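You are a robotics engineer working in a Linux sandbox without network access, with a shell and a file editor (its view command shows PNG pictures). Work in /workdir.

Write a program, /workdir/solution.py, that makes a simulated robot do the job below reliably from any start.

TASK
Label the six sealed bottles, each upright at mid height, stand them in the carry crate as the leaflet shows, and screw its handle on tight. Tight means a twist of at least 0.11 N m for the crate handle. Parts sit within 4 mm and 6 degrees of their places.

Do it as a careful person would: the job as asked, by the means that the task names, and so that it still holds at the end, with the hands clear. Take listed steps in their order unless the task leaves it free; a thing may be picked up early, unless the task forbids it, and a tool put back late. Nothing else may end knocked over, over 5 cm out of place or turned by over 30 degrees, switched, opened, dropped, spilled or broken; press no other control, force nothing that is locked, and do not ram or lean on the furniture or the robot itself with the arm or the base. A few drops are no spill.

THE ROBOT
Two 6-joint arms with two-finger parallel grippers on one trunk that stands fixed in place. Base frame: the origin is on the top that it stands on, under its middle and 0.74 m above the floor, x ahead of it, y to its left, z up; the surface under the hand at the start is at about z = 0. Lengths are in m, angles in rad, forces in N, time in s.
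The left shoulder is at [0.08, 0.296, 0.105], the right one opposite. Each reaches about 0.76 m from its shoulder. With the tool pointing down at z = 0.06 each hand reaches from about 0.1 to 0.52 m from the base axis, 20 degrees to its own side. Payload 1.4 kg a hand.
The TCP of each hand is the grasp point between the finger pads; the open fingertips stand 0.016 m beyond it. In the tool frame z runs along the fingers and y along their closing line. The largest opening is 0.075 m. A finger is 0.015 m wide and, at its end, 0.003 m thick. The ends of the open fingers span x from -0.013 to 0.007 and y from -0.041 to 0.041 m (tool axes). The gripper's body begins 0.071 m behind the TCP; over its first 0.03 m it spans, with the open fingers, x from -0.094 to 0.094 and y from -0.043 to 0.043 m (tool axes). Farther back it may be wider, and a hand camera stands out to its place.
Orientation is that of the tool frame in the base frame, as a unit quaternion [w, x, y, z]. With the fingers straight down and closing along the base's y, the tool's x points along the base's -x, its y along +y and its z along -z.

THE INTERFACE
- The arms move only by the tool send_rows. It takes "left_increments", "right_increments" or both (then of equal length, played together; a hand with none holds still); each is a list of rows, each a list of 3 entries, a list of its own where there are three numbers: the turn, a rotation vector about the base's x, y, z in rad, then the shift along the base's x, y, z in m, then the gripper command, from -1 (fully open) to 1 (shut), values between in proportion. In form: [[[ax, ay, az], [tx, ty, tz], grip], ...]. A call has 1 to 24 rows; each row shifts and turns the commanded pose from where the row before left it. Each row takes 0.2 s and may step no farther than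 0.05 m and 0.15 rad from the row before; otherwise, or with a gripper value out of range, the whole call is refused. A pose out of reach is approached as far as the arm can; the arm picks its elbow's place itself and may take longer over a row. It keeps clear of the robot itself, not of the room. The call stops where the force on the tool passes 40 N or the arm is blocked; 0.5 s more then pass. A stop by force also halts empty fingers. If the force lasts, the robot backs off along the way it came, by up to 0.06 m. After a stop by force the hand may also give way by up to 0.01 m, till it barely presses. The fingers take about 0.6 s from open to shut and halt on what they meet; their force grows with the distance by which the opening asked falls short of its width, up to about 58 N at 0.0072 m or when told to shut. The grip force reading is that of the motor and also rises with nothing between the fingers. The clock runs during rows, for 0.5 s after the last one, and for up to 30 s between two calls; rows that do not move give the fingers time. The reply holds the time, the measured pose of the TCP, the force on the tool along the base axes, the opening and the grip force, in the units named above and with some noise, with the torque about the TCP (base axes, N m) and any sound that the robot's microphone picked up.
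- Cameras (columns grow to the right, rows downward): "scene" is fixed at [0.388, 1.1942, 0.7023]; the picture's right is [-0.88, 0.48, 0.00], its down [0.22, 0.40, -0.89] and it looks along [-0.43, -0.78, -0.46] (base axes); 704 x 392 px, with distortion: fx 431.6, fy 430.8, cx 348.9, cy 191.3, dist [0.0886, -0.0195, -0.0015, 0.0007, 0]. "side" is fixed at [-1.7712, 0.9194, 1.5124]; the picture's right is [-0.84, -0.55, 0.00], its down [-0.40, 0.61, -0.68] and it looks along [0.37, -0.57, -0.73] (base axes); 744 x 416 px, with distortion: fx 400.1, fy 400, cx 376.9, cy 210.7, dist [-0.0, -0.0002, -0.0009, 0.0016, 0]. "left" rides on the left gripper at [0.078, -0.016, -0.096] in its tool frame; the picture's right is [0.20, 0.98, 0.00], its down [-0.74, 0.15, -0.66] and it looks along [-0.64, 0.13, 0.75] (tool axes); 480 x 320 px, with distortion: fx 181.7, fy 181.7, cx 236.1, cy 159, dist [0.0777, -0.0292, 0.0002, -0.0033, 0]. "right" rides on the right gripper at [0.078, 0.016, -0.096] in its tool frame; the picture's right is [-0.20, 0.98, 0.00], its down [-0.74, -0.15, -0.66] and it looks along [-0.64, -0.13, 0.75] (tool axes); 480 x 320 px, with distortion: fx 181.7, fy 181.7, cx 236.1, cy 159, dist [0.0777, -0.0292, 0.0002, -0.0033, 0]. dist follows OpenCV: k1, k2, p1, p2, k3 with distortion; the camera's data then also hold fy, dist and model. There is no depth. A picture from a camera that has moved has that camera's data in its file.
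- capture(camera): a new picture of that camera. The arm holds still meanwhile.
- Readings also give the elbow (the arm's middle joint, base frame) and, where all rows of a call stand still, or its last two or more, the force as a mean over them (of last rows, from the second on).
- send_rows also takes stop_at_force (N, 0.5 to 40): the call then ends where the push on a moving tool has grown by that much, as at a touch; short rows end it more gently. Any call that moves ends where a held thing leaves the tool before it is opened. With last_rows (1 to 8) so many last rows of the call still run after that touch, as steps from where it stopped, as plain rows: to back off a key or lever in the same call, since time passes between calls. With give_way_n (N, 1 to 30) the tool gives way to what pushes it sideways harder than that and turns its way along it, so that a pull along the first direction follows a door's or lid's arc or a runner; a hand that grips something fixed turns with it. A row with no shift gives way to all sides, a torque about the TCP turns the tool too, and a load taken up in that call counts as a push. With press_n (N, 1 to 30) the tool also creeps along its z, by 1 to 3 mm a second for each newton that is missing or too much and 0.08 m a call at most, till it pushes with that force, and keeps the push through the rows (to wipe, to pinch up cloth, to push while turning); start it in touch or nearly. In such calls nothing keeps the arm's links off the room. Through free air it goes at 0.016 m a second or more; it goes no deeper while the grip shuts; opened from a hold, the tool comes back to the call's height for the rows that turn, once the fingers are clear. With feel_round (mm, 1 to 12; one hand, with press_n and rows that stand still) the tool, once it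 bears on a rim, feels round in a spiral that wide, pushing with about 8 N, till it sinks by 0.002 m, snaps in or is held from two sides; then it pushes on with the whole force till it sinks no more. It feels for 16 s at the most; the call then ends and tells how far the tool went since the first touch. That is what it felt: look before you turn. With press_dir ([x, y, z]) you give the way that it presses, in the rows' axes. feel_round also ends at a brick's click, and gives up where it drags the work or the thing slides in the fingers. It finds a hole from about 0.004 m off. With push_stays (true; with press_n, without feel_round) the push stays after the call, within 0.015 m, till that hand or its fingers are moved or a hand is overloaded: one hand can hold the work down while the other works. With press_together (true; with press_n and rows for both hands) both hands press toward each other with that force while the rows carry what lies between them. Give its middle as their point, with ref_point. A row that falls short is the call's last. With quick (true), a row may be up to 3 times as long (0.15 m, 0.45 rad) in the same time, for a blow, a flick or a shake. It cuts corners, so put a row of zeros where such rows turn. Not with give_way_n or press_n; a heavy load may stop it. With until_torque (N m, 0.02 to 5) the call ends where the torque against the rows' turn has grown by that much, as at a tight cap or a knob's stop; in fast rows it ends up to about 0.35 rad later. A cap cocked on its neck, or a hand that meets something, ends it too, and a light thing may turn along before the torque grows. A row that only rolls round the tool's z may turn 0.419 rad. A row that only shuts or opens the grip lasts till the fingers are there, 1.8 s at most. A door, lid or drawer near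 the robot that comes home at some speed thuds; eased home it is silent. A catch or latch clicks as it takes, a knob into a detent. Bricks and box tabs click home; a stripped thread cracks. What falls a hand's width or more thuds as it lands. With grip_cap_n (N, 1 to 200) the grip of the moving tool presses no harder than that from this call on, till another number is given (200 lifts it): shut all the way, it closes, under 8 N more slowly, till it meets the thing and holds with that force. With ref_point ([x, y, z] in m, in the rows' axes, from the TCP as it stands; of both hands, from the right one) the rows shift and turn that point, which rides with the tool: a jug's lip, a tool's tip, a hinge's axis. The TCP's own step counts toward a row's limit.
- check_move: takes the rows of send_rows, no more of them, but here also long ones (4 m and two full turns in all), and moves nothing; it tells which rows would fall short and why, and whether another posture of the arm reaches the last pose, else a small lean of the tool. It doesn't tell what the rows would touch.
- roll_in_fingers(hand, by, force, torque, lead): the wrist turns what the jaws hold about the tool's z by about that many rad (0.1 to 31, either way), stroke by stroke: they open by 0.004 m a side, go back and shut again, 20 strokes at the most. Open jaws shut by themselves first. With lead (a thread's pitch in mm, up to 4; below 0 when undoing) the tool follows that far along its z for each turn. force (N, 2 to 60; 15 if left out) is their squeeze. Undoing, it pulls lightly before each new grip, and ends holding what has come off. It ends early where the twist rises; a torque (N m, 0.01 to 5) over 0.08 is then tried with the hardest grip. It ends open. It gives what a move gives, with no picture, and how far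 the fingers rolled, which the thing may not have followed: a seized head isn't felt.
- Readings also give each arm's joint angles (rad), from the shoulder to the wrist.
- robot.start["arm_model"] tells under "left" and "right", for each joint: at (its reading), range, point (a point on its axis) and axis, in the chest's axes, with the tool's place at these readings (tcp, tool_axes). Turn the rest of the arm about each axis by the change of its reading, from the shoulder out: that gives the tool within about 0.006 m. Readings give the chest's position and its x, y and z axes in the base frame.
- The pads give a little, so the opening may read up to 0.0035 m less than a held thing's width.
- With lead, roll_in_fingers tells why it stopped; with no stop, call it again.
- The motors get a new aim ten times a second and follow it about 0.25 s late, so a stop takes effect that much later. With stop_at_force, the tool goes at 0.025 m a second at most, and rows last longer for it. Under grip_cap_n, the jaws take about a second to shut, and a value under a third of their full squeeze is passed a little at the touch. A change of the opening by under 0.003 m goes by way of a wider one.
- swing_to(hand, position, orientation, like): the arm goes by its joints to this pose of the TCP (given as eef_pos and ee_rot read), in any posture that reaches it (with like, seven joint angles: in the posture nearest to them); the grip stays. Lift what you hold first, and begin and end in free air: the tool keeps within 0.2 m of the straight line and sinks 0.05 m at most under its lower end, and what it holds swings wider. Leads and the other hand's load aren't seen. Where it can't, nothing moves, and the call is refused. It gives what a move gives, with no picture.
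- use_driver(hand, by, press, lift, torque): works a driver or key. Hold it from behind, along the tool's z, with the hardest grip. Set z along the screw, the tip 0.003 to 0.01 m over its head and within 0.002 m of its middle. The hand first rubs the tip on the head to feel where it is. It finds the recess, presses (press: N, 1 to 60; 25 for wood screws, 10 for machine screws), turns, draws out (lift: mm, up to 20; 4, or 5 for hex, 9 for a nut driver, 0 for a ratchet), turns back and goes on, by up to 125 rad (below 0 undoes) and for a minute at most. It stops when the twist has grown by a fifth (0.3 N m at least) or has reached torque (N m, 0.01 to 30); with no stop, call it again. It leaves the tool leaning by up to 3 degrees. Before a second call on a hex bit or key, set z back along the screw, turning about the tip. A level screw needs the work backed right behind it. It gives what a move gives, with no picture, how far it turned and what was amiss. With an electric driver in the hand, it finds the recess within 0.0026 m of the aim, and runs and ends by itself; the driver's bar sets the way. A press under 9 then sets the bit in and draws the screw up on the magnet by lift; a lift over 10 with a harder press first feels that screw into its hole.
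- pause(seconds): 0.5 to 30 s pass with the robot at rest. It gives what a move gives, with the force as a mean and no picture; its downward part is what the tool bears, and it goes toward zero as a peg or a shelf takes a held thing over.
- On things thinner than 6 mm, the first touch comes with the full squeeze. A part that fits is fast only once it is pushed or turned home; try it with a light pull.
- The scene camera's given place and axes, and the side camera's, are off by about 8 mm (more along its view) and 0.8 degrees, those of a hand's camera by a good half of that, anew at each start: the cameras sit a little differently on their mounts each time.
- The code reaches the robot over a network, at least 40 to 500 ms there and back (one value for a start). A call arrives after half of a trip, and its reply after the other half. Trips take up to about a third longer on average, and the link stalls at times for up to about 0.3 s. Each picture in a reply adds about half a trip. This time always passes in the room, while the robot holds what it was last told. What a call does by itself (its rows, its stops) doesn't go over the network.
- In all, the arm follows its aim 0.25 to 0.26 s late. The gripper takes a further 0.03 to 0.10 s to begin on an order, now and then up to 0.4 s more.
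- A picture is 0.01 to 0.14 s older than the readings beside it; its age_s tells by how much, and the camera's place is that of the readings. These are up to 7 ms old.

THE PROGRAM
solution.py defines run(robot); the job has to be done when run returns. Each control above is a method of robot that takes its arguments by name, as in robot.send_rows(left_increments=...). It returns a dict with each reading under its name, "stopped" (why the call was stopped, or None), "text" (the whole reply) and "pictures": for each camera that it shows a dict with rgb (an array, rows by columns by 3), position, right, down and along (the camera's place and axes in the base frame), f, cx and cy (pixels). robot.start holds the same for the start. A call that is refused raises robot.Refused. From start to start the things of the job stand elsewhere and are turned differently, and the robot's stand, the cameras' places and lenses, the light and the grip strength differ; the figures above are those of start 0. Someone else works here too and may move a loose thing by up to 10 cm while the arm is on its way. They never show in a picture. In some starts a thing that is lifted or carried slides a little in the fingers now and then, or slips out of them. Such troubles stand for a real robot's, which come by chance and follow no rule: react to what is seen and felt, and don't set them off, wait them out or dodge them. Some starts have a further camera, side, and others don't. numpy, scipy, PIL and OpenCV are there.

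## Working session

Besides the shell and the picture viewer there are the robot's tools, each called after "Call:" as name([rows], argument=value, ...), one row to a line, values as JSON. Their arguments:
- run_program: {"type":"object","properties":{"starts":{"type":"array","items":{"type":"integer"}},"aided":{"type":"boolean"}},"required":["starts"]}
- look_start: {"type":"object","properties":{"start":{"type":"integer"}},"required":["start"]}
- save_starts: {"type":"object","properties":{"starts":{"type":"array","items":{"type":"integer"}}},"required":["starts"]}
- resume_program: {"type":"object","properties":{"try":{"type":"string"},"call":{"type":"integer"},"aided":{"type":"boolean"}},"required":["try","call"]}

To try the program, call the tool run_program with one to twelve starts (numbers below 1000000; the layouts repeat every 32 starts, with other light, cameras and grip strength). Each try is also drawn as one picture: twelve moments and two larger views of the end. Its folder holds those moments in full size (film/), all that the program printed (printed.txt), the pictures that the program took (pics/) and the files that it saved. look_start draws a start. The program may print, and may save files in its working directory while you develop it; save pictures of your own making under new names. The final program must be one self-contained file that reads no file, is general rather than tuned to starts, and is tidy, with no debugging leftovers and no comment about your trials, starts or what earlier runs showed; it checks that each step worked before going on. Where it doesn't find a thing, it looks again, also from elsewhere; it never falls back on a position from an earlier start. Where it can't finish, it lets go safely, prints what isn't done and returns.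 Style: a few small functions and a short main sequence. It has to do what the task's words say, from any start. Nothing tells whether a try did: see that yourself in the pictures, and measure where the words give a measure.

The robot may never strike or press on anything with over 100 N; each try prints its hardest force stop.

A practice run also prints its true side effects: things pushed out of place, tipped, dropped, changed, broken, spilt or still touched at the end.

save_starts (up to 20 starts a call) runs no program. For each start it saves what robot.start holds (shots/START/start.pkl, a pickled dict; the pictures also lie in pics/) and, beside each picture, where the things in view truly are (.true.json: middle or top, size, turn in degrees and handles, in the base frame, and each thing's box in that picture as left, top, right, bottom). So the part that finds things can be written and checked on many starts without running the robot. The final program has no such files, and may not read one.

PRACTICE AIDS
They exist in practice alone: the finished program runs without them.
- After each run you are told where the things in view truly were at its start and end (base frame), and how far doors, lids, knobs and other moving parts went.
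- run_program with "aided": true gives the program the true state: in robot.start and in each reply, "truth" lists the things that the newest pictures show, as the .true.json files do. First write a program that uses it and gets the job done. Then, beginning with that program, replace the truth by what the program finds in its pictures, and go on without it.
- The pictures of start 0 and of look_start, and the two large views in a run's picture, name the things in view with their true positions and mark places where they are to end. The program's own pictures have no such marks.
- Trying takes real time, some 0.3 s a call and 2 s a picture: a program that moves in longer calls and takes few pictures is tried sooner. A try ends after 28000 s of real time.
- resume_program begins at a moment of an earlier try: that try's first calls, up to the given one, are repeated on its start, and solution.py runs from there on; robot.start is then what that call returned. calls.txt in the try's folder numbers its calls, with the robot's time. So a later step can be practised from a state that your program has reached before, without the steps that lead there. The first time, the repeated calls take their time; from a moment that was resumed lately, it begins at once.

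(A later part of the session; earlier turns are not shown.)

```bash
cd /workdir/src; cat g_bottles.py h_labels.py i_fallen.py
```

```text
# ----------------------------------------------------------------- bottles

WIDE, BODY_GAP, LOOSE, CAP_GAP = 0.066, 0.0485, 0.046, 0.032
FIRM, LIGHT = 60, 10
HANG = 11 * DEG
LEVEL_PITCHES = np.array([5, -5, 15, -12, 25]) * DEG
ASIDE = np.array([0, 20, -20, 40, -40, 60, -60, 80, -80, 100, -100]) * DEG


def as_load(thing, grip, pose=None):
    """A thing as the tool will hold it: its pose in tool axes."""
    return Plan(thing=thing, shape=thing.shape, pose=inv(grip) @ (thing.pose if pose is None else pose))


def pick_plan(arm, bottle, grip, pitch=None):
    """The way to a standing bottle's cap and up with it; backward, it sets a bottle down."""
    ready, lifted, load = arm.eased(grip @ shift(z=-0.045)), arm.eased(shift(z=0.02) @ grip), as_load(bottle, grip)
    return Plan(act=pick_up, bottle=bottle, ready=ready, grip=grip, lifted=lifted, load=load, pitch=pitch,
                legs=[([ready, grip], WIDE, None), ([lifted], CAP_GAP, load)])


def pick_plans(arm, bottle, pitches, turns=ASIDE):
    cap = bottle.point(z=CAP_HEIGHT)
    return (pick_plan(arm, bottle, tool_pose(cap, bearing(cap) + aside, pitch * DEG), pitch)
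            for pitch in pitches for aside in turns)


def go_to(arm, table, pose, gap=None, *without):
    """Travel to a pose and take a picture there. The fingers take their opening on the way."""
    if gap is not None:
        arm.jaws, arm.gap = 1 - 2 * gap / OPEN, max(gap, arm.gap)
    arm.travel(pose, table.things(*without))
    return arm.look()


def pick_up(arm, table, plan):
    bottle = plan.bottle
    view = go_to(arm, table, plan.ready, WIDE)
    move = locate(arm, view, bottle, table.things(bottle))
    arm.settle(move @ plan.grip)
    arm.take(plan.load, CAP_GAP, FIRM, [arm.eased(move @ plan.lifted)])


def raise_plan(arm, bottle, way, first, last):
    """Lift a lying bottle by its cap, so that it swings down between the fingers.

    The hand faces the way the cap points (1) or against it (-1); its pitch goes from first to last.
    In the second case it grips higher, or the bottle's shoulder would catch on the fingertips.
    """
    yaw, height = heading(bottle.pose[:3, 2]), CAP_HEIGHT + 0.003 * (way < 0)
    cap, facing_yaw = bottle.point(z=height), yaw if way > 0 else yaw + np.pi
    grip = tool_pose(cap + [0, 0, 0.001], facing_yaw, first)
    arc = (apply(shift(*bottle.place) @ turn(2, yaw) @ turn(1, angle * DEG), [0, 0, height]) for angle in (78, 66, 54, 42, 38, 38))
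    path = [arm.eased(tool_pose(point + [0, 0, up], facing_yaw, pitch))
            for point, up, pitch in zip(arc, (0.005,) * 4 + (0.02, 0.04), np.linspace(first, last, 6))]
    hanging = about(cap, turn(2, yaw) @ turn(1, HANG - np.pi / 2) @ turn(2, -yaw)) @ bottle.pose
    load = as_load(bottle, tool_pose(cap, facing_yaw, last), hanging)
    ready = arm.eased(shift(z=0.055) @ grip)
    return Plan(act=raise_up, bottle=bottle, ready=ready, grip=grip, path=path, load=load,
                legs=[([ready, grip], LOOSE + 0.008, None), (path, CAP_GAP, None), (path[-1:], CAP_GAP, load)])


def raise_plans(arm, bottle, ways=SIGNS):
    pitches = {1: [(10, 5), (10, 10), (0, 5), (20, 15), (0, -2), (25, 25), (-10, -5)], -1: [(22, 26), (32, 32), (15, 20)]}
    return (raise_plan(arm, bottle, way, first * DEG, last * DEG) for way in ways for first, last in pitches[way])


def raise_up(arm, table, plan):
    bottle = plan.bottle
    view = go_to(arm, table, plan.ready, LOOSE + 0.008)
    move = locate(arm, view, bottle, table.things(bottle, table.cradle))
    arm.settle(move @ plan.grip)
    arm.take(plan.load, CAP_GAP, LIGHT, [arm.eased(level_part(move, bottle.middle) @ T) for T in plan.path], 0.01)
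    arm.squeeze(FIRM)
    check_load(arm, arm.look(), 33)


def lying_in(cradle):
    return Thing(BOTTLE, cradle.pose @ shift(-0.063, 0, 0.043) @ turn(1, np.pi / 2))


def body_grip(bottle, way, pitch, height=0.062):
    return tool_pose(bottle.point(z=height) + [0, 0, 0.002], heading(way * bottle.pose[:3, 2]), pitch)


def carry_plan(arm, bottle, goal, way, pitch):
    """Take a lying bottle round its body and lay it down level, where the goal lies."""
    grip, place = body_grip(bottle, way, pitch), body_grip(goal, way, pitch, 0.066)
    ready, hover, load = arm.eased(shift(z=0.06) @ grip), arm.eased(shift(z=0.05) @ place), as_load(bottle, grip)
    return Plan(act=carry_level, bottle=bottle, goal=goal, ready=ready, grip=grip, hover=hover, place=place, load=load,
                legs=[([ready, grip], OPEN, None), ([ready, hover], BODY_GAP, load), ([place], 0.064, None)])


def carry_level(arm, table, plan):
    bottle, move = plan.bottle, np.eye(4)
    view = go_to(arm, table, plan.ready, OPEN)
    seen = locate(arm, view, bottle, table.things(bottle))
    arm.settle(seen @ plan.grip)
    arm.take(plan.load, BODY_GAP, 35, [seen @ shift(z=0.012) @ plan.grip, seen @ plan.ready])
    view = go_to(arm, table, plan.hover, None, bottle)
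    if table.cradled(plan.goal):
        move = locate(arm, view, table.cradle, table.things(bottle, table.cradle))
    arm.settle(move @ shift(z=0.012) @ plan.place, 0.002)
    arm.glide(move @ shift(z=-0.005) @ plan.place, step=0.004)
    bottle.pose, bottle.spin_known = level_part(move, plan.goal.middle) @ plan.goal.pose, False
    arm.open(0.064)
    arm.glide(move @ plan.hover, step=0.012)


def turning_plans(arm, table, bottle, avoid):
    """Ways to lay a lying bottle on a free spot, turned so that it can be raised from there."""
    spots, others = free_spots(arm, table, [bottle], avoid)[:40], table.things(bottle)
    for way, pitch in product(SIGNS, LEVEL_PITCHES):
        if room_for(arm, carry_plan(arm, bottle, bottle, way, pitch).legs, others) > 0.001:
            for spot, aside in product(spots, (0, 45, -45, 90, -90)):
                goal = Thing(BOTTLE, lying_at(spot, bearing(spot) + aside * DEG))
                if min(table.bare_round(goal.point(z=z)) for z in (0.02, 0.14)) > 0.04:
                    plan = carry_plan(arm, bottle, goal, way, pitch)
                    plan.legs += [([plan.place], BODY_GAP, plan.load)] + next(raise_plans(arm, goal)).legs
                    yield plan


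def free_spots(arm, table, without, avoid=()):
    """Places where a bottle can stand once some things are gone, the roomy ones out of the hand's way first."""
    spots = np.array([polar(angle, radius, 0) for radius in np.arange(0.18, 0.47, 0.02)
                      for angle in np.arange(-80 * DEG, 110 * DEG, 0.02 / radius)])
    room = np.min([np.minimum(t.distance(spots + [0, 0, 0.005]), t.distance(spots + [0, 0, 0.03]))
                   for t in table.things(*without) + [TRUNK, PEDESTAL]], 0) - 0.025
    way = np.ones(len(spots))
    for ball in swept(arm, avoid):
        if ball[2] - ball[3] < 0.17:
            way = np.minimum(way, np.linalg.norm(spots[:, :2] - ball[:2], axis=1) - ball[3] - 0.025)
    radius = np.linalg.norm(spots[:, :2] - BASE, axis=1)
    cost = (3 * np.maximum(0.04 - room, 0) + 3 * np.maximum(0.04 - way, 0) + np.maximum(abs(radius - 0.25) - 0.04, 0)
            + np.maximum(0.17 - np.linalg.norm(spots - table.crate.place, axis=1), 0) + 0.1 * np.minimum(room, 0.1))
    fits = (room > 0.018) & (way > 0.012) & (table.bare_round(spots) > 0.055)
    return spots[fits][np.argsort(cost[fits])]


def stand_plans(arm, table, bottle, avoid):
    """Ways to stand the held bottle on the table, turned so that it can be taken straight to the crate."""
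    upright = inv(arm.load.pose)
    spots = free_spots(arm, table, [bottle], avoid)
    for patient in (True, False):
        for spot in spots[:60] if patient else spots:
            def plan_for(aside):
                stood = Thing(BOTTLE, on_table(*spot[:2], bearing(spot) + aside - facing(upright)), bottle.colour)
                if bottle.spin_known:
                    regrip = wrap(grip_yaw(table, stood) - bearing(spot))
                    return max(abs(aside), abs(regrip)), stood, regrip
                return abs(aside - (ASIDE.max() if bottle.labelled else 0)), stood, 0.0

            for _, stood, regrip in sorted(map(plan_for, ASIDE), key=lambda p: p[0])[:3 if patient else None]:
                plan = pick_plan(arm, stood, stood.pose @ upright)
                if patient:
                    plan.legs += next(pick_plans(arm, stood, [CRATE_PITCH], [np.clip(regrip, -1.6, 1.6)])).legs
                yield plan


def stand_down(arm, table, bottle, avoid=()):
    """Stand the held bottle on a free spot, out of the way of the legs to avoid."""
    others = table.things(bottle)
    plan = choose(arm, stand_plans(arm, table, bottle, avoid), others)
    if plan is None:
        raise Setback("no room to stand a bottle")
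    check_load(arm, go_to(arm, table, plan.lifted, None, bottle))
    grip = arm.eased(plan.bottle.pose @ inv(arm.load.pose), plan.bottle.place, 8 * DEG)
    arm.settle(arm.eased(shift(z=0.008) @ grip), 0.003)
    arm.glide(shift(z=-0.005) @ grip, step=0.004)
    bottle.pose = plan.bottle.pose
    arm.open(WIDE)
    arm.glide(plan.ready, step=0.012)
    view = arm.look()
    move = locate(arm, view, bottle, others)
    if bottle.labelled:
        find_label([view], bottle, others, move @ inv(level_part(move, plan.bottle.middle)))
        if not bottle.spin_known:
            raise Setback("a label is out of sight")


def set_down_if_slid(arm, table, view):
    """Measure the held bottle. If too little of its cap is left between the fingers, stand it down and tell so."""
    check_load(arm, view)
    slid = inv(arm.load.pose)[2, 3] > CAP_HEIGHT + 0.009
    if slid:
        stand_down(arm, table, arm.load.thing)
    return slid


def fetch_plans(arm, table, bottle, ways=SIGNS):
    """All ways to take a bottle from where it is."""
    if bottle.upright:
        yield from pick_plans(arm, bottle, (20, 30, 40, 48, 55))
        return
    if not any(map(table.cradled, table.bottles)):
        yield from (carry_plan(arm, bottle, lying_in(table.cradle), *grip) for grip in product(SIGNS, LEVEL_PITCHES))
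    yield from raise_plans(arm, bottle, ways)


def move_bottle(arm, table, bottles, avoid=()):
    """Put one of some bottles somewhere else. Tells whether one could be got at."""
    for bottle in bottles:
        others = table.things(bottle)
        plan = choose(arm, fetch_plans(arm, table, bottle, [1]), others, 0.001)
        if not (plan or bottle.upright):
            plan = choose(arm, turning_plans(arm, table, bottle, avoid), others) or choose(arm, raise_plans(arm, bottle), others, 0.001)
        if plan:
            plan.act(arm, table, plan)
            if arm.load:
                stand_down(arm, table, bottle, avoid)
            return True
    return False


def clear_round(arm, table, bottle, avoid=()):
    """Move a bottle that is in the way of the hand that comes for another one. Tells whether it did."""
    loose = [b for b in table.loose() if b is not bottle]
    plan = choose(arm, fetch_plans(arm, table, bottle), table.things(bottle, *loose), -0.008)
    return plan is not None and move_bottle(arm, table, in_way(arm, plan.legs, loose), plan.legs + list(avoid))


def plan_with_room(arm, table, plans, without, avoid=()):
    """Choose a plan. If loose bottles are in the way of all good ones, move one aside instead and give None."""
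    loose = [b for b in table.loose() if b not in without]
    fixed, plans = table.things(*without, *loose), list(plans)
    best = choose(arm, plans, fixed, -0.008)
    if best is None:
        raise Setback("a place is out of reach")
    plan = choose(arm, (p for p in plans if not in_way(arm, p.legs, loose, 0.008)), fixed, best.room - 0.004)
    return plan or (None if move_bottle(arm, table, in_way(arm, best.legs, loose), best.legs + list(avoid)) else best)
# ------------------------------------------------------------------ labels

LABEL_GAP = 0.0368


def lay_plan(arm, cradle, load, lean, sway, last):
    """Rest the held bottle's bottom on the cradle's end stop, then let its cap turn in the fingers as it sinks."""
    pivot, yaw = cradle.point(-0.063, 0, 0.035), heading(cradle.pose[:3, 0])
    first, cap = grip_pitch(load.pose) - lean, apply(load.pose, [0, 0, CAP_HEIGHT])

    def pose(t):
        bottom = cradle.pose @ shift(-0.063, 0, 0.031) @ turn(1, lean + t * (np.pi / 2 - lean)) @ shift(0.003 * t - 0.011)
        T = tool_pose(apply(bottom, [0, 0, CAP_HEIGHT]), yaw, first + t * (last - first)) @ shift(*-cap)
        return arm.eased(T, pivot, sway)

    touch, *path = map(pose, np.arange(7) / 6)
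    hover, clear = arm.eased(shift(z=0.022) @ touch, most=14 * DEG), shift(z=0.06) @ path[-1]
    return Plan(angles=(lean, sway, last), hover=hover, touch=touch, path=path, clear=clear,
                legs=[([hover, touch], CAP_GAP, load), (path, CAP_GAP, None), ([path[-1], clear], LOOSE, None)])


def lay_plans(arm, cradle, load):
    return (lay_plan(arm, cradle, load, lean * DEG, sway * DEG, last * DEG)
            for sway, lean, last in product((0, 8, 16, 24), (28, 35, 21, 42), (10, 20, 0)))


def lay_in_cradle(arm, table, bottle, plan):
    view = go_to(arm, table, plan.hover, None, bottle)
    if set_down_if_slid(arm, table, view):
        return
    plan = lay_plan(arm, table.cradle, arm.load, *plan.angles)
    move = locate(arm, view, table.cradle, table.things(bottle, table.cradle))
    arm.settle(arm.eased(move @ shift(z=0.014) @ plan.touch), 0.002)
    arm.glide(move @ plan.touch, step=0.004)
    arm.squeeze(12)
    arm.glide(*(move @ T for T in plan.path), step=0.008)
    bottle.pose = lying_in(table.cradle).pose
    arm.open(LOOSE)
    arm.glide(move @ plan.clear)


def label_grip(crown, pitch):
    """The tool's pose for the label whose crown is at a pose; the fingertips hold its two edges."""
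    return crown @ tool_pose([0, 0, -0.008], np.pi / 2, pitch) @ shift(z=-0.009)


def crown_of(bottle):
    """Where a label belongs on the bottle in the cradle: at its middle, with the label's top toward the cap."""
    return on_table(*bottle.point(z=LABEL_HEIGHT)[:2], heading(bottle.pose[:3, 2]) - np.pi / 2) @ shift(z=0.0682)


def drop_plan(bottle, load, ahead):
    """Let a held label down just over the bottle, after a look from some way ahead."""
    drop = shift(z=0.0105) @ crown_of(bottle) @ inv(load.pose)
    hover = shift(z=0.035) @ drop
    look = shift(*ahead * bottle.pose[:3, 2] + [0, 0, 0.003]) @ hover
    return Plan(look=look, hover=hover, drop=drop, legs=[([look, hover, drop], 0.049, None)])


def rack_plan(arm, table, bottle, slot, pitch):
    label = Thing(LABEL, table.rack.pose @ slot)
    grip = label_grip(label.pose, pitch)
    near, ready, load = arm.eased(shift(z=0.02) @ grip), arm.eased(shift(z=0.045) @ grip), as_load(label, grip)
    drop = drop_plan(bottle, load, 0.075)
    return Plan(slot=slot, ready=ready, near=near, grip=grip, load=load, drop=drop,
                legs=[([ready, near, grip], 0.049, None)] + drop.legs)


def rack_plans(arm, table, bottle):
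    slots = sorted(table.slots, key=lambda slot: reach(apply(table.rack.pose, slot[:3, 3])))
    return (rack_plan(arm, table, bottle, slot, pitch * DEG) for slot in slots for pitch in (5, -3, 13, 21, -10, 29, 37))


def press_plans(bottle):
    for pitch in (5, -3, -10, 13):
        press = shift(z=0.0135) @ label_grip(crown_of(bottle), pitch * DEG)
        over = shift(z=0.035) @ press
        yield Plan(over=over, press=press, legs=[([over], WIDE, None), ([press], 0.015, None)])


def emblems(view, poses):
    """What is printed on a label at each of some poses, less its shading, as unit vectors."""
    a, y = np.meshgrid(np.linspace(-0.62, 0.62, 24), np.linspace(-0.016, 0.016, 24))
    face = np.dstack([0.0252 * np.sin(a), y, 0.0252 * (np.cos(a) - 1)]).reshape(-1, 3)
    grey = np.log(view.smooth.mean(2) + 10)
    ink = np.clip(grey - cv2.medianBlur(grey, 5) / 2 - cv2.GaussianBlur(grey, (0, 0), 2.5) / 2, -0.1, 0.05)
    seen = sample(ink, view.project(face @ np.swapaxes(poses[:, :3, :3], 1, 2) + poses[:, None, :3, 3]))
    return unit(seen - seen.mean(1, keepdims=True))


def take_label(arm, table, plan):
    view = go_to(arm, table, plan.ready, 0.049)
    parts = [(LABEL, plan.slot), (RACK, np.eye(4))] + [(LABEL, slot) for slot in table.slots if slot is not plan.slot]
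    move = locate(arm, view, table.rack, table.things(table.rack), parts)
    if table.emblem is None:
        table.emblem = emblems(view, (move @ plan.load.thing.pose)[None])[0]
    arm.settle(move @ plan.near)
    arm.creep(move @ plan.grip)
    arm.take(plan.load, LABEL_GAP, 5, [move @ plan.near, move @ plan.ready])
    table.slots = [slot for slot in table.slots if slot is not plan.slot]


def set_label(arm, table, bottle, plan):
    view = go_to(arm, table, plan.look)
    slip = check_load(arm, view)
    move = locate(arm, view, bottle, table.things(bottle, table.cradle))
    drop = move @ plan.drop @ slip
    arm.settle(shift(z=0.012) @ drop, 0.0008)
    arm.creep(drop)
    arm.open(arm.gap + 0.008)
    table.unpressed = True
    arm.glide(move @ plan.hover, step=0.01)


def press_label(arm, table, bottle, plan):
    """Press the label down with the fingertips and check where it sits."""
    others = table.things(bottle, table.cradle)
    move = locate(arm, go_to(arm, table, plan.over, WIDE), bottle, others)
    arm.open(0.015)
    arm.settle(move @ shift(z=0.012) @ plan.press, 0.002)
    arm.glide(move @ shift(z=-0.016) @ plan.press, step=0.004)
    arm.glide(move @ plan.over, step=0.01)
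    arm.open(WIDE)
    view, before = arm.look(), bottle.middle
    move = locate(arm, view, bottle, others)
    if find_label([view], bottle, others, move @ inv(level_part(move, before))) is None:
        raise Setback("the label is not on the bottle")
    bottle.labelled, table.unpressed = True, False
# ----------------------------------------------------------- fallen labels

LABEL_LENGTH, PINCH = 0.04, 0.058
PINCH_PITCHES = np.array([5, 15, 25, -5]) * DEG
TURNOVER = 120 * DEG


def fallen(spot, yaw, glue_down=True):
    """A label that lies on the table."""
    return Thing(LABEL, on_table(*spot[:2], yaw) @ (shift(z=0.008) if glue_down else shift(z=0.0005) @ turn(1, np.pi)))


def fit_fallen(view, spot, glue_down):
    """The pose of a label near a spot that fits the picture's edges best."""
    fits = [(*fit_thing([view], label, []), label) for label in (fallen(spot, yaw, glue_down) for yaw in HALF_TURN[::3])]
    move, _, label = max(fits, key=lambda fit: fit[1])
    return move @ label.pose


def read_label(view, near, emblem):
    """Find how a fallen label lies. Its emblem tells where its top is; if none shows, the glue is up."""
    steps = MM * lattice((-60, 60, 4), (-60, 60, 4), (0, 0, 1))
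    paper = sample(view.hues["white"] * view.clear, view.project(near + steps[:, None] + patch((-16, 16), (-16, 16)))).mean(1)
    if paper.max() < 0.6:
        raise Setback("a fallen label is out of sight")
    spot = near + steps[np.argmax(paper - 3 * np.linalg.norm(steps, axis=1))]
    pose = fit_fallen(view, spot, True)
    poses = np.array([pose @ on_table(x * MM, y * MM, yaw * DEG) for x, y, yaw in lattice((-3, 3, 0.6), (-3, 3, 0.6), (0, 270, 90))])
    likeness = emblems(view, poses) @ emblem
    glue_down = likeness.max() > 0.45
    pose = poses[likeness.argmax()] if glue_down else fit_fallen(view, spot, False)
    return fallen(pose[:3, 3], heading(pose[:3, 1]) - np.pi / 2, glue_down)


def inspect_label(arm, table, label, bench):
    poses = (arm.eased(tool_pose(label.place + [0, 0, height], bearing(label.place) + aside, 10 * DEG))
             for height in (0.06, 0.09) for aside in ASIDE)
    plan = plan_with_room(arm, table, (Plan(pose=T, legs=[([T], OPEN, None)]) for T in poses), [label], bench)
    if plan:
        label.pose, label.confirmed = read_label(go_to(arm, table, plan.pose, OPEN), label.place, table.emblem).pose, True


def pinch_plan(arm, label, half_turns, pitch):
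    """With the fingertips just clear of the table: by its arched ends if the glue is down, else by its raised edges."""
    yaw = heading(label.pose[:3, 1]) + half_turns * np.pi - np.pi / 2 * label.upright
    height = 0.0025 + 0.004 * np.cos(pitch) + 0.007 * abs(np.sin(pitch))
    grip = tool_pose([*label.place[:2], height], yaw, pitch) @ shift(z=-0.012)
    ready, hover = arm.eased(shift(z=0.05) @ grip), shift(z=0.012) @ grip
    return Plan(label=label, pitch=pitch, ready=ready, hover=hover, load=as_load(label, grip),
                legs=[([ready, hover, grip], PINCH, None)])


def pinch_label(arm, table, plan):
    label = plan.label
    move = locate(arm, go_to(arm, table, plan.ready, PINCH), label, table.things(label))
    hover = move @ plan.hover
    arm.settle(hover)
    depth = arm.sink(hover, 0.022)
    arm.settle(hover)
    arm.creep(shift(z=0.0025 - depth) @ hover)
    arm.take(plan.load, LABEL_LENGTH if label.upright else LABEL_GAP, 5, [hover, arm.eased(move @ plan.ready)], 0.005)
    table.strays.remove(label)


def onward_picks(arm, label, bottle):
    """The pinches with which a label can go onto a lying bottle or, if its glue is up, be turned over."""
    if label.upright:
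        picks = (pinch_plan(arm, label, 1, pitch) for pitch in PINCH_PITCHES)
        return (pick for pick in picks if room_for(arm, drop_plan(bottle, pick.load, 0).legs, []) > 0)
    return (pinch_plan(arm, label, half_turns, pitch) for pitch in np.array([43, -38, 35, -32]) * DEG for half_turns in (0, 1))


def shifting_plans(arm, table, label, bottle):
    """Ways to lay a fallen label on a free spot, turned so that it can be taken onward from there."""
    fixed = table.things(label, *table.loose())
    picks = (pinch_plan(arm, label, half_turns, pitch) for pitch in PINCH_PITCHES for half_turns in (0, 1))
    picks = [pick for pick in picks if room_for(arm, pick.legs, fixed) > -0.004]
    for spot, aside in product(free_spots(arm, table, [label, *table.loose()])[:150:5], (95, -95, 0, 180)):
        goal = fallen(spot, bearing(spot) + aside * DEG, label.upright)
        onward = choose(arm, onward_picks(arm, goal, bottle), fixed + [bottle])
        for pick in picks if onward else ():
            place = goal.pose @ inv(pick.load.pose)
            hover = arm.eased(shift(z=0.05) @ place)
            yield Plan(pick=pick, goal=goal, place=place, hover=hover, legs=pick.legs + onward.legs + [([hover, place], PINCH, None)])


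def shift_label(arm, table, plan):
    pinch_label(arm, table, plan.pick)
    slip = check_load(arm, go_to(arm, table, plan.hover))
    arm.settle(shift(z=0.006) @ plan.place @ slip, 0.002)
    arm.open(PINCH)
    plan.goal.confirmed = True
    table.strays.append(plan.goal)
    arm.glide(plan.hover, step=0.012)


def turnover_plans(arm, table, pick):
    """Places to let go of a label with the hand swung so far that it falls on its other side."""
    last = pick.pitch - np.sign(pick.pitch) * TURNOVER
    for spot, aside in product(free_spots(arm, table, [pick.label, *table.loose()])[:200:4], (112, -112, 128, -128, 50, -50, 30, -30, 0)):
        pose = tool_pose(spot + [0, 0, 0.105 * (abs(last) - 32 * DEG)], bearing(spot) + aside * DEG, last)
        yield Plan(spot=spot, pose=pose, legs=[([pose], PINCH, None)])


def turn_over(arm, table, pick, bench):
    plan = plan_with_room(arm, table, turnover_plans(arm, table, pick), [pick.label], bench + pick.legs)
    if plan:
        pinch_label(arm, table, pick)
        arm.travel(plan.pose, table.things())
        arm.open(PINCH)
        table.strays.append(fallen(plan.spot, 0))


def stray_step(arm, table, bottle, bench):
    """Do the next piece of getting a fallen label onto the bottle in the cradle. Tells whether there was one."""
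    label, lying = table.strays[0], bottle or lying_in(table.cradle)
    if not label.confirmed:
        inspect_label(arm, table, label, bench)
        return True
    pick = choose(arm, onward_picks(arm, label, lying), table.things(label) + [lying])
    if pick is None:
        plan = plan_with_room(arm, table, shifting_plans(arm, table, label, lying), [label], bench)
        if plan:
            shift_label(arm, table, plan)
    elif not label.upright:
        turn_over(arm, table, pick, bench)
    elif bottle:
        plan = plan_with_room(arm, table, [drop_plan(bottle, pick.load, 0)], [bottle, table.cradle], bench + pick.legs)
        if plan:
            pinch_label(arm, table, pick)
            set_label(arm, table, bottle, plan)
    else:
        return False
    return True
```

```bash
cd /workdir/src; cat k_crate.py l_handle.py; cat ../dev/harness.py
```

```text
# ------------------------------------------------------------------- crate

CRATE_PITCH = 15
# A bottle's way into a cell: its bottom's shift toward the side it leans to and its height (mm), its lean (degrees).
ENTRY = [(-5, 74, 15), (-5, 54, 15), (-5, 45, 15), (-5, 39, 15), (4, 35, 15), (3, 27, 8), (1, 17, 4), (0, 8, 2), (0, 0, 0)]
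# How far (mm) the hand may trail each of the later ones before the bottle counts as stuck.
TRAIL = (7, 7, 7.5, 11, 13, 13, 11)
RETRIES = np.array([[0, 0], [0, 4], [0, -4], [-7, 0], [7, 0], [-5, 6], [-5, -6], [5, 6], [5, -6]]) * MM


def row_of(table, colour):
    """The numbers of the cells for a colour. Amber takes the row toward the robot, unless a row is begun."""
    begun = [(table.cell_of(b) < 3) == (b.colour == "amber") for b in table.bottles if table.cell_of(b) is not None]
    amber_first = begun[0] if begun else table.crate.pose[0, 1] < 0
    return range(3) if amber_first == (colour == "amber") else range(3, 6)


def grip_yaw(table, bottle):
    """From where to grip a standing bottle so that its label looks outward when the hand faces the crate."""
    cell = table.crate.pose @ CELLS[row_of(table, bottle.colour)[1]]
    return bearing(cell[:3, 3]) + heading(bottle.pose[:3, 0]) - heading(cell[:3, 0])


def way_in(arm, cell, side, load):
    """The tool's poses for the ENTRY into a cell; the low edge of the leaning bottom finds the opening."""
    frame = shift(*cell[:3, 3]) @ turn(2, side)
    upright = inv(frame) @ cell @ inv(load.pose)
    return [arm.eased(frame @ shift(s * MM, 0, z * MM) @ turn(1, lean * DEG) @ upright,
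                      apply(frame, [0, 0, max(z * MM, 0.03)]), 4 * DEG) for s, z, lean in ENTRY]


def entry_plan(arm, cell, pitch, aside, side):
    """Bring a bottle to a cell from a side; its grip has a pitch and is turned aside from facing the cell."""
    cap = apply(cell, [0, 0, CAP_HEIGHT])
    load = as_load(Thing(BOTTLE, cell), tool_pose(cap, bearing(cap) + aside, pitch))
    path = way_in(arm, cell, side, load)
    look = arm.eased(shift(0.07 * np.cos(side), 0.07 * np.sin(side)) @ path[0])
    clear = arm.eased(path[-1] @ shift(z=-0.045))
    return Plan(cell=cell, side=side, look=look, load=load,
                legs=[([look], CAP_GAP, load), (path[::2], CAP_GAP, None), ([path[-1], clear], 0.042, None)])


def open_sides(table, cell):
    """The directions in which no crated bottle stands beside a cell, those toward the arm first."""
    gaps = np.array([b.place - cell[:3, 3] for b in table.crated()] + [[1, 1, 0]])[:, :2]
    for side in bearing(cell[:3, 3]) + np.pi + ASIDE * 1.25:
        lane = np.outer(np.arange(0, 0.1, 0.01), [np.cos(side), np.sin(side)])
        if np.linalg.norm(gaps[:, None] - lane, axis=2).min() > 0.054:
            yield side


def crate_plans(arm, table, bottles, number):
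    """Ways to take one of some standing bottles to a cell with its label outward."""
    cell, fixed = table.crate.pose @ CELLS[number], table.things(table.crate, *table.loose())
    for pitch, aside in product((CRATE_PITCH, 19, 24), ASIDE[:7] * 0.75):
        entries = (entry_plan(arm, cell, pitch * DEG, aside, side) for side in open_sides(table, cell))
        for entry in islice((e for e in entries if room_for(arm, e.legs, fixed) > 0.005), 2):
            for bottle in bottles:
                pick = pick_plan(arm, bottle, bottle.pose @ inv(entry.load.pose))
                if arm.reaches(pick.ready, pick.grip, pick.lifted):
                    yield Plan(pick=pick, entry=entry, number=number, legs=pick.legs + entry.legs)


def lower_in(arm, path):
    """Go down a way in with a light shiver. If the bottle sticks, go back up and tell so."""
    for k, trail in enumerate(TRAIL, 1):
        poses = straight(path[k - 1], path[k], 0.002)
        arm.play([arm.joints(T) + 0.3 * SHIVER * (-1) ** n for n, T in enumerate(poses)] + [arm.joints(path[k])])
        if arm.pose[2, 3] - path[k][2, 3] > trail * MM:
            arm.glide(*path[k - 1::-1], step=0.006)
            return False
    return True


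def put_in_crate(arm, table, plan):
    bottle, entry = plan.pick.bottle, plan.entry
    for attempt, offset in enumerate(RETRIES):
        if attempt % 3 == 0:
            if attempt:
                arm.glide(entry.look, step=0.01)
            view = arm.look() if attempt else go_to(arm, table, entry.look, None, bottle)
            if set_down_if_slid(arm, table, view):
                return
            cell = table.crate.pose @ CELLS[plan.number]
            cell = locate_crate(arm, view, table) @ cell
        path = way_in(arm, shift(*apply(turn(2, entry.side), [*offset, 0])) @ cell, entry.side, arm.load)
        arm.glide(path[0], step=0.01)
        arm.settle(path[1], 0.001)
        if lower_in(arm, path[1:]):
            break
    else:
        arm.glide(path[0], entry.look, step=0.01)
        raise Setback("the bottle does not go into its cell")
    arm.glide(shift(z=-0.003) @ path[-1], step=0.004)
    bottle.pose = table.crate.pose @ CELLS[plan.number]
    arm.open(0.042)
    arm.glide(arm.eased(path[-1] @ shift(z=-0.045)), step=0.01)


def locate_crate(arm, view, table):
    """Locate the crate together with the bottles in it."""
    crated = table.crated()
    others = table.things(table.crate, arm.load.thing, *crated)
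    move = locate(arm, view, table.crate, others, [(CRATE, np.eye(4))] + [(BOTTLE, cell) for cell in crated.values()])
    for bottle, cell in crated.items():
        bottle.pose = table.crate.pose @ cell
    return move


def crating_step(arm, table):
    """Do the next piece of filling the crate, far cells first. Tells whether there was one."""
    taken = [table.cell_of(b) for b in table.bottles]
    empty = [n for n in range(6) if n not in taken]
    if not empty:
        return False
    number = max(empty, key=lambda n: reach((table.crate.pose @ CELLS[n])[:3, 3]))
    bottles = [b for b in table.loose() if number in row_of(table, b.colour)]
    bottles.sort(key=lambda b: np.linalg.norm(b.middle - table.crate.place))
    blocked = []
    for plan in crate_plans(arm, table, [b for b in bottles if b.upright and b.spin_known], number):
        if room_for(arm, plan.pick.legs, table.things(*table.loose())) > 0.002:
            plan.in_way = in_way(arm, plan.legs, [b for b in table.loose() if b is not plan.pick.bottle], 0.007)
            if not plan.in_way:
                pick_up(arm, table, plan.pick)
                put_in_crate(arm, table, plan)
                return True
            blocked.append(plan)
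    plan = min(blocked, key=lambda p: len(p.in_way), default=Plan(in_way=[], legs=[]))
    if not move_bottle(arm, table, plan.in_way + bottles, plan.legs):
        raise Setback("no bottle can be got at")
    return True
# ------------------------------------------------------------------ handle

ENGAGED, PRELOAD = 0.052, 0.012
FORK, STROKE, SLACK = 0.028, 100 * DEG, 20 * DEG
TWIST, PRY, SAG = 0.2, 6.0, 0.0025
PECKS = np.array(sorted(([3.2 * i + 1.6 * j, 2.8 * j, 0] for i in range(-5, 6) for j in range(-3, 4)),
                        key=lambda offset: np.hypot(offset[0], 1.2 * offset[1]))) * MM


def way_to_stud(arm, crate, load, yaw):
    """The tool's poses that lower the held handle's foot toward the stud; high up the handle may lean."""
    feet = [crate.point(z=height) for height in (0.18, 0.155, 0.13, 0.11, 0.09, 0.07)]
    return [arm.eased(shift(*foot) @ turn(2, yaw) @ inv(load.pose), foot, max(2 * DEG, 4 * (foot[2] - 0.08))) for foot in feet]


def draw_plan(arm, handle, quarter, slack, pitch):
    """Grip the bar across or by its ends, with the middle of the pads, and draw the handle from its stand."""
    bar, (gap, width) = handle.point(z=BAR), ((0.045, 0.015), (OPEN, 0.058))[quarter % 2]
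    turned = about(bar, turn(2, slack)) @ handle.pose
    yaw = heading(turned[:3, 0]) + quarter * np.pi / 2
    grip = tool_pose(apply(on_table(*bar[:2], yaw), [-0.01 * np.sin(pitch), 0, bar[2]]), yaw, pitch)
    ready, drawn = arm.eased(shift(z=0.03) @ grip @ shift(z=-0.02)), shift(z=0.034) @ grip
    lifted, load = arm.eased(shift(z=0.02) @ drawn), as_load(handle, grip, turned)
    aside = about(polar(0, 0, 0), turn(2, -0.075 / reach(bar))) @ ready
    return Plan(aside=aside, ready=ready, grip=grip, drawn=drawn, lifted=lifted, load=load, gap=gap, width=width,
                legs=[([aside, ready, grip], gap, None), ([drawn], width, None), ([lifted], width, load)])


def draw_plans(arm, handle):
    quarters = sorted(range(4), key=lambda q: abs(wrap(heading(handle.pose[:3, 0]) + q * np.pi / 2 - bearing(handle.place))))
    for slack, pitch, quarter in product((0, 15, -15), (24, 30, 37, 44, 52, 60), quarters[:2]):
        yield draw_plan(arm, handle, quarter, slack * DEG, pitch * DEG)


def take_handle(arm, table, plan):
    """The bar is seen almost level, so it takes two views to find its distance."""
    handle, views = table.handle, []
    go_to(arm, table, plan.aside, plan.gap)
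    for pose in (plan.aside, plan.ready):
        arm.settle(pose, tries=1)
        views.append(arm.look())
    move = locate(arm, views[1], handle, table.things(handle), more=views[:1])
    arm.settle(arm.eased(move @ plan.ready), tries=1)
    arm.settle(move @ plan.grip)
    arm.take(plan.load, plan.width, FIRM, [move @ plan.drawn, arm.eased(move @ plan.lifted)], 0.004)


def grip_pitch(pose):
    """How far the fingers point forward of a thing's axis, given its pose in tool axes."""
    return np.arctan2(-pose[0, 2], -pose[2, 2])


def pivot_plan(arm, spot, wanted):
    """With the handle's foot on a spot, the hand swings round the bar till the handle has the wanted pose in it."""
    held = inv(arm.load.pose)
    standing = on_table(*spot[:2], bearing(spot) - facing(held))
    path = [standing @ held, *straight(standing @ held, standing @ inv(wanted), 0.004)]
    hover, clear = (arm.eased(shift(z=0.025) @ T) for T in (path[0], path[-1]))
    return Plan(hover=hover, path=path, clear=clear, legs=[([hover, *path[::4], clear], arm.gap, None)])


def pivot_handle(arm, table, pitch):
    """Let the held handle turn in the fingers till their grip has a pitch."""
    wanted, others = turn(1, pitch - grip_pitch(arm.load.pose)) @ arm.load.pose, table.things(table.handle)
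    plan = choose(arm, (pivot_plan(arm, spot, wanted) for spot in free_spots(arm, table, [table.handle])), others)
    if plan is None:
        raise Setback("no room to take the handle anew")
    arm.travel(plan.hover, others)
    touching = shift(z=0.012 - arm.sink(shift(z=0.012) @ plan.path[0], 0.028))
    arm.glide(shift(z=-PRELOAD) @ touching @ plan.path[0], step=0.004)
    arm.squeeze(4)
    arm.glide(*(shift(z=-PRELOAD) @ touching @ T for T in plan.path), shift(z=0.004) @ touching @ plan.path[-1], step=0.003)
    arm.squeeze(FIRM)
    arm.load.pose = wanted
    arm.glide(plan.clear, step=0.006)


def check_handle(arm, view, swing):
    """Measure the held handle. Tells whether its foot is in view; without it, a swing cannot be told."""
    before = arm.load.pose
    check_load(arm, view, swing)
    beyond = past_foot(view, view.tool @ arm.load.pose, np.arange(8.5, 13, 0.5))
    seen = view.shows(beyond).sum() >= 3 and share(view, "red", beyond) < 0.2
    if not seen:
        arm.load.pose = before
    return seen


def make_handy(arm, table):
    """A far handle has to be gripped at a steep pitch, which hides its foot from the camera."""
    over_stud = table.crate.point(z=0.072 + BAR)
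    pitch = np.arccos(-arm.eased(tool_pose(over_stud, bearing(over_stud), 20 * DEG))[2, 2])
    for _ in range(4 if grip_pitch(arm.load.pose) > 33 * DEG else 0):
        pivot_handle(arm, table, pitch)
        if not check_handle(arm, arm.look(), 21):
            arm.load.pose = turn(1, 10 * DEG) @ arm.load.pose
        elif grip_pitch(arm.load.pose) > pitch - 2.5 * DEG:
            return


def stud_plan(arm, crate, side):
    """Look at the crate from a side, then lower the held handle between the rows."""
    yaw, back = bearing(crate.place) - facing(inv(arm.load.pose)), bearing(crate.place) + side
    path = way_to_stud(arm, crate, arm.load, yaw)
    look = arm.eased(shift(-0.135 * np.cos(back), -0.135 * np.sin(back), 0.01) @ path[-1])
    return Plan(look=look, yaw=yaw, legs=[([look, path[0]], arm.gap, arm.load), (path, arm.gap, None)])


def peck(arm, hover, offsets, deepest):
    """Lower the held handle here and there, till its foot goes in, but not too deep. Tells whether it did."""
    for offset in offsets:
        top = shift(*offset) @ hover
        arm.settle(top, 0.001, 2)
        depth = arm.sink(top, 0.017)
        if depth > 0.0115:
            depth = arm.sink(shift(z=-0.017) @ top, 0.013) + 0.017
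            if depth < deepest:
                arm.glide(shift(z=-depth) @ top, step=0.004)
                return True
        arm.glide(top, step=0.008)
    return False


def feel_for_stud(arm, table, plan, offsets):
    """The handle's foot sinks a little on the stud, more when it slips over it, most on the bridge beside it."""
    handle, crate = table.handle, table.crate
    view = go_to(arm, table, plan.look, None, handle)
    check_handle(arm, view, 15)
    path = way_to_stud(arm, crate, arm.load, plan.yaw)
    move = shift(*SAG * unit(crate.place - [*BASE, 0])) @ locate_crate(arm, view, table)
    path = [arm.eased(move @ T) for T in path]
    along = crate.pose[:3, 0] * np.sign(crate.pose[:3, 0] @ path[-1][:3, 2])
    beside = [arm.eased(shift(*-0.028 * along) @ T) for T in path]
    arm.travel(beside[0], table.things(handle))
    arm.glide(*beside[1:], step=0.008)
    arm.settle(beside[-1], 0.002)
    bridge = arm.sink(beside[-1], 0.033)
    arm.glide(beside[-1], step=0.008)
    found = peck(arm, shift(z=0.023 - bridge) @ path[-1], apply(turn(2, heading(along)), offsets), 0.0216)
    if not found:
        arm.glide(*beside[::-1], step=0.008)
    return found


def mount_handle(arm, table):
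    plan = choose(arm, (stud_plan(arm, table.crate, side * DEG) for side in (0, 25, -25, 50, -50)), table.things(table.handle), -0.004)
    if plan is None:
        raise Setback("the stud is out of reach")
    if not any(feel_for_stud(arm, table, plan, PECKS[:count] + [x * MM, y * MM, 0])
               for count, x, y in ((19, 0, 0), (19, 1.6, 0.9), (31, 1.6, -0.9))):
        raise Setback("the handle does not go onto its stud")
    table.handle.pose = on_table(*table.crate.place[:2], heading((arm.pose @ arm.load.pose)[:3, 0])) @ shift(z=ENGAGED)
    table.mounted = True
    arm.open(arm.load.gap)
    arm.glide(arm.eased(shift(z=0.045) @ arm.target), step=0.008)


def stroke_plan(arm, handle, pitch):
    """The half-open fingers straddle the bar and turn it clockwise, like a fork."""
    bar = handle.point(z=BAR + 0.001)
    across = wrap(2 * (bearing(bar) - heading(handle.pose[:3, 0]) + 30 * DEG)) / 2 - 30 * DEG
    first = max(np.arctan2(np.sin(across) * np.cos(pitch), np.cos(across)), -STROKE)
    poses = [tool_pose(bar, bearing(bar), pitch, roll) for roll in np.linspace(first, STROKE, 5)]
    over = [arm.eased(shift(z=0.045) @ T) for T in (poses[0], poses[-1])]
    return Plan(pitch=pitch, first=first, entry=poses[0], over=over[0], legs=[(poses + over, 0.045, None)])


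def turn_bar(arm, entry, angle):
    """Roll the hand slowly by an angle. Tells whether it stalled: the twist rose, or the bar pries the fingers apart."""
    for part in np.array_split(np.arange(0.02, angle, 0.02), int(angle / 0.48) + 1):
        stopped = arm.play([arm.joints(entry @ turn(2, roll)) for roll in part], until_torque=TWIST)
        if stopped or arm.grip_force > PRY:
            return not stopped or "torque" in stopped
    return False


def tighten(arm, table):
    """One stroke on the handle."""
    handle = table.handle
    plan = choose(arm, (stroke_plan(arm, handle, pitch * DEG) for pitch in (18, 22, 27, 32, 38)), table.things(handle), -0.004)
    if plan is None:
        raise Setback("the handle is out of reach")
    view = go_to(arm, table, plan.over, 0.045)
    if not handle.confirmed:
        find_bar([view], handle)
    move = locate(arm, view, handle, table.bottles)
    plan = stroke_plan(arm, handle, plan.pitch)
    arm.glide(plan.over)
    entry = shift(z=apply(move, handle.middle)[2] - handle.middle[2]) @ plan.entry
    arm.settle(entry, 0.002)
    arm.open(FORK)
    table.stalls = table.stalls + 1 if turn_bar(arm, entry, STROKE - plan.first) else 0
    handle.pose[:3, :3] = turn(2, heading(np.cross(arm.pose[:3, 1], [0, 0, 1])) + SLACK)[:3, :3]
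    arm.open(0.045)
    arm.glide(arm.eased(shift(z=0.045) @ arm.target), step=0.015)


def handle_step(arm, table):
    """Do the next piece of screwing on the handle. Tells whether there was one."""
    if table.tight:
        return False
    if not table.mounted:
        plan = choose(arm, draw_plans(arm, table.handle), table.things(table.handle), 0.001)
        if plan is None:
            raise Setback("the handle cannot be got at")
        take_handle(arm, table, plan)
        make_handy(arm, table)
        mount_handle(arm, table)
    else:
        tighten(arm, table)
    return True
"""dev harness: logs skills against the truth, saves the state before each skill for resume_program"""
import sys,io,os,pickle,traceback,time,functools
import build,rec
M=build.load()
from main import *
np.set_printoptions(precision=1,suppress=True,linewidth=170)
SH=dict(BOTTLE=BOTTLE,LABEL=LABEL,RACK=RACK,CRADLE=CRADLE,CRATE=CRATE,HANDLE=HANDLE,STAND=STAND,**{f'S{k}':s for k,s in enumerate(SLOTS)})
NAME={BOTTLE:'sealed bottle',CRADLE:'bottle cradle',CRATE:'carry crate',HANDLE:'crate handle',RACK:'sticky label',LABEL:'sticky label',STAND:'handle stand'}
class P(pickle.Pickler):
    def persistent_id(s,o):
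        if isinstance(o,rec.Rec): return 'robot'
        return next((k for k,v in SH.items() if v is o),None)
def dumps(o): f=io.BytesIO();P(f).dump(o);return f.getvalue()
def loads(b,robot=None):
    u=pickle.Unpickler(io.BytesIO(b));u.persistent_load=lambda k:robot if k=='robot' else SH[k];return u.load()
G=Plan(max_calls=1080,max_setbacks=4,setbacks=0,robot=None,base=0,states={},f=None,notes=[])
def n(): return G.base+len(G.robot.log)-1
def log(*a): print(*a,file=G.f,flush=True)
def nearest(name,p):
    T=[t for t in G.robot.truth or [] if t['name']==name]
    return min(T,key=lambda t:np.linalg.norm(t['centre']-p)) if T else None
def err(thing):
    p=thing.middle
    t=nearest(NAME[thing.shape],p)
    if t is None or thing.shape is RACK: return ''
    return 'err %s z %.1f tilt %s yaw %.1f/%s'%(1000*(p-t['centre'])[:2],1000*t['centre'][2],t.get('tilt'),heading(thing.pose[:3,0])/DEG,t['yaw'])
def hook(name,after=None,before=None,obj=M):
    f=getattr(obj,name)
    @functools.wraps(f)
    def g(*a,**k):
        if G.robot is None: return f(*a,**k)
        if before: before(*a,**k)
        r=f(*a,**k)
        if after: after(r,*a,**k)
        return r
    setattr(obj,name,g)
def mark(name):
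    def b(arm,table,*a,**k):
        G.arm,G.table=arm,table
        if name.endswith('_step'): G.states[n()]=dumps((arm,table))
        else: log(f'[{n()} t{G.robot.last["clock"]:.0f}] {name}',*(['r %.2f az %.0f'%(reach(x.middle),bearing(x.middle)/DEG) for x in a if isinstance(x,Thing)]))
    hook(name,before=b)
for nm in 'pivot_handle survey labelling_step crating_step handle_step pick_up raise_up carry_level stand_down lay_in_cradle take_label set_label press_label inspect_label pinch_label shift_label turn_over put_in_crate take_handle mount_handle tighten let_go put_back'.split():
    if hasattr(M,nm): mark(nm)
def a_fit(r,views,thing,others,parts=None,*a,**k):
    move,hits=r[:2]
    moved=Thing(thing.shape,move@thing.pose)
    log(f'   {n()} fit {NAME[thing.shape].split()[-1]} views {len(views)} move',1000*(moved.middle-thing.middle),'rot',step_between(np.eye(4),move)[1]/DEG,'hits %.2f'%hits,err(moved))
    G.notes.append((n(),'fit',dumps((thing.shape,thing.pose,move,parts,[(o.shape,o.pose) for o in others],views[0].tool,views[0].pose))))
hook('fit_thing',a_fit)
hook('share',lambda r,views,hue,*a,**k: log('      share',hue,'%.2f'%r) if sys._getframe(2).f_code.co_name=='locate' else None)
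def a_label(r,views,bottle,*a,**k):
    t=nearest('sticky label',bottle.point(.025,0,.075));b=nearest('sealed bottle',bottle.middle)
    s=''
    if t and b:
        d=np.array(t['centre'])-b['centre'];s='true height %.1f spin err %.1f'%(78.5+1000*d@bottle.pose[:3,2],np.arctan2(d@bottle.pose[:3,1],d@bottle.pose[:3,0])/DEG)+' radial %.1f'%(1000*np.hypot(d@bottle.pose[:3,1],d@bottle.pose[:3,0]))
    log(f'   {n()} label',r and round(1000*r,1),s)
hook('find_label',a_label)
hook('take',lambda r,arm,*a,**k:log(f'   {n()} gap %.1f > %.1f'%(1000*arm.load.width,1000*arm.gap)),obj=Arm)
hook('lower_in',lambda r,arm,path:log(f'   {n()} lower_in',r))
hook('sink',lambda r,arm,h,d:log(f'   {n()} sink {d} {r:.4f}'),obj=Arm)
hook('turn_bar',lambda r,arm,*a:log(f'   {n()} turn_bar',r,arm.grip_force,G.robot.last['left_moment']))
hook('settle',lambda r,arm,T,*a,**k:log(f'   {n()} settle',1000*step_between(T,arm.pose)[0],step_between(T,arm.pose)[1]/DEG,'pitch %.0f'%(np.arccos(-T[2,2])/DEG)),obj=Arm)
hook('play',lambda r,arm,*a,**k:r and log(f'   {n()} STOP',r,''),obj=Arm)
def b_load(arm,view,swing=15):
    G.l0=arm.load.pose;G.notes.append((n(),'load',dumps((arm.load.shape,arm.load.pose,arm.load.thing.colour,view.tool,view.pose,swing,arm.gain))))
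hook('check_load',lambda r,arm,*a,**k:log(f'   {n()} load',1000*step_between(G.l0,arm.load.pose)[0],step_between(G.l0,arm.load.pose)[1]/DEG,err(Thing(arm.load.shape,arm.pose@arm.load.pose))),b_load)
hook('calibrate',lambda r,*a:log('   offsets',r[0]/DEG,'mount',1000*(r[1]-MOUNT)[:3,3]))
class Enough(Exception): pass
def b_play(*a,**k):
    if n()>G.max_calls: raise Enough('calls')
hook('play',None,b_play,obj=Arm)
def b_letgo(*a):
    G.setbacks+=1
    if G.setbacks>=G.max_setbacks: raise Enough('setbacks')
hook('let_go',None,b_letgo)
def mode_b():
    sv=M.survey
    def survey(arm,table,*a):
        sv(arm,table,*a)
        for b in table.bottles: b.labelled=b.spin_known=True
        table.slots=list(SLOTS)
    M.survey=survey
    def fl(views,bottle,*a,**k): bottle.spin_known=True;return .075
    M.find_label=fl
def strip_test():
    tb=M.turn_bar
    def turn_bar(arm,entry,angle):
        r=tb(arm,entry,angle)
        if r and G.table.stalls==1:
            T=arm.target
            for k in range(1,16):
                arm.play([arm.joints(T@turn(2,.03*k))]*2);L=G.robot.last;h=[t for t in L['truth'] if t['name'] in('crate handle','carry crate')]
                log('   strip %d lag %.3f'%(k,arm.aim[5]-arm.q[5]),L['left_moment'],arm.grip_force,arm.gap,[t['yaw'] for t in h],[l for l in L['text'].split('\n') if 'crack' in l])
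        return r
    M.turn_bar=turn_bar
def main(robot,body=None,resume=None):
    import re
    st=re.search(r'_start(\d+)',os.getcwd());G.start=st=int(st.group(1)) if st else 0
    if 100000<=st<300000: mode_b()
    if 200000<=st<400000: strip_test()
    if 500000<=st<600000: mode_h()
    if 700000<=st: forced(st//100000)
    G.robot=robot=rec.Rec(robot);G.f=open('log.txt','w');log(os.getcwd())
    M.print=lambda *a:(log(f'   {n()} PRINT',*a),str(a[0]).startswith(('setback','not done','done')) and print(n(),*a))
    try:
        if resume:
            import glob
            d=glob.glob(f'/workdir/runs/{resume[0]}*')[0];G.base=resume[1]
            G.arm,G.table=loads(pickle.load(open(d+'/states.pkl','rb'))[0][resume[1]],robot)
            body(robot,G.arm,G.table)
        else: (body or M.run)(robot)
        print('ran to the end at call',n(),'t',robot.last['clock'])
    except Exception as e:
        tb=traceback.extract_tb(e.__traceback__);print(repr(e),'call',n(),'>'.join(f'{f.name}:{f.lineno}' for f in tb[1:] if f.name!='g'))
        try: robot.capture(camera='left');robot.capture(camera='scene')
        except Exception: pass
    finally:
        robot.save();pickle.dump((G.states,G.notes,G.base),open('states.pkl','wb'));G.f.close()
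def steps(robot,arm,table):
    while M.labelling_step(arm,table) or M.crating_step(arm,table) or M.handle_step(arm,table): pass
def mode_h():
    M.labelling_step=M.crating_step=lambda *a:False
    M.tighten=lambda *a:1/0
    G.max_calls,G.max_setbacks=170,1
def forced(kind):
    sl,ls=M.set_label,M.labelling_step;G.forced=None
    def set_label(arm,table,bottle,plan):
        if G.forced or len(table.slots)>0: return sl(arm,table,bottle,plan)
        G.forced=n()
        if kind==8: M.go_to(arm,table,plan.hover);arm.settle(shift(z=.012)@plan.drop)
        else:
            P=turnover_plans(arm,table,Plan(pitch=36*DEG,label=None)) if kind==7 else (Plan(pose=T,legs=[([T],.05,None)]) for T in (tool_pose(s+[0,0,.06],bearing(s)+80*DEG,0) for s in free_spots(arm,table,[])))
            arm.travel(choose(arm,(p for p in P if room_for(arm,[([shift(*p.pose[:2,3],.03)@tool_pose([0,0,0],0)],.05,None)],table.things())>.005),table.things(),-1).pose,table.things())
        arm.open(.05);G.setbacks-=1;raise Setback('forced drop')
    def labelling_step(arm,table):
        if G.forced and not all(b.labelled for b in table.bottles) and (n()>G.forced+230 or G.setbacks>G.s0+1):
            log('CHEAT');table.strays=[];table.unpressed=False;G.setbacks=G.s0;fl=M.find_label
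            for b in table.bottles: b.labelled=b.spin_known=True
            def find_label(v,b,*a): r=fl(v,b,*a);b.spin_known=True;return r or .075
            M.find_label=find_label
        if not G.forced: G.s0=G.setbacks
        return ls(arm,table)
    M.set_label,M.labelling_step=set_label,labelling_step
def near_labels(p): return [(t['centre'],t['tilt'],t['yaw']) for t in G.robot.truth or [] if t['name']=='sticky label' and np.linalg.norm((t['centre']-p)[:2])<.09]
hook('read_label',lambda r,view,near,e:log(f'   {n()} read',1000*r.place,r.upright,heading(r.pose[:3,0])/DEG,near_labels(near)))
hook('find_free_labels',lambda r,top,t:log('   slots',len(t.slots),'strays',[1000*l.place for l in t.strays],t.unpressed))
hook('press_label',lambda r,arm,table,b,*a:log('   pressed',near_labels(b.middle)[:2]))
```

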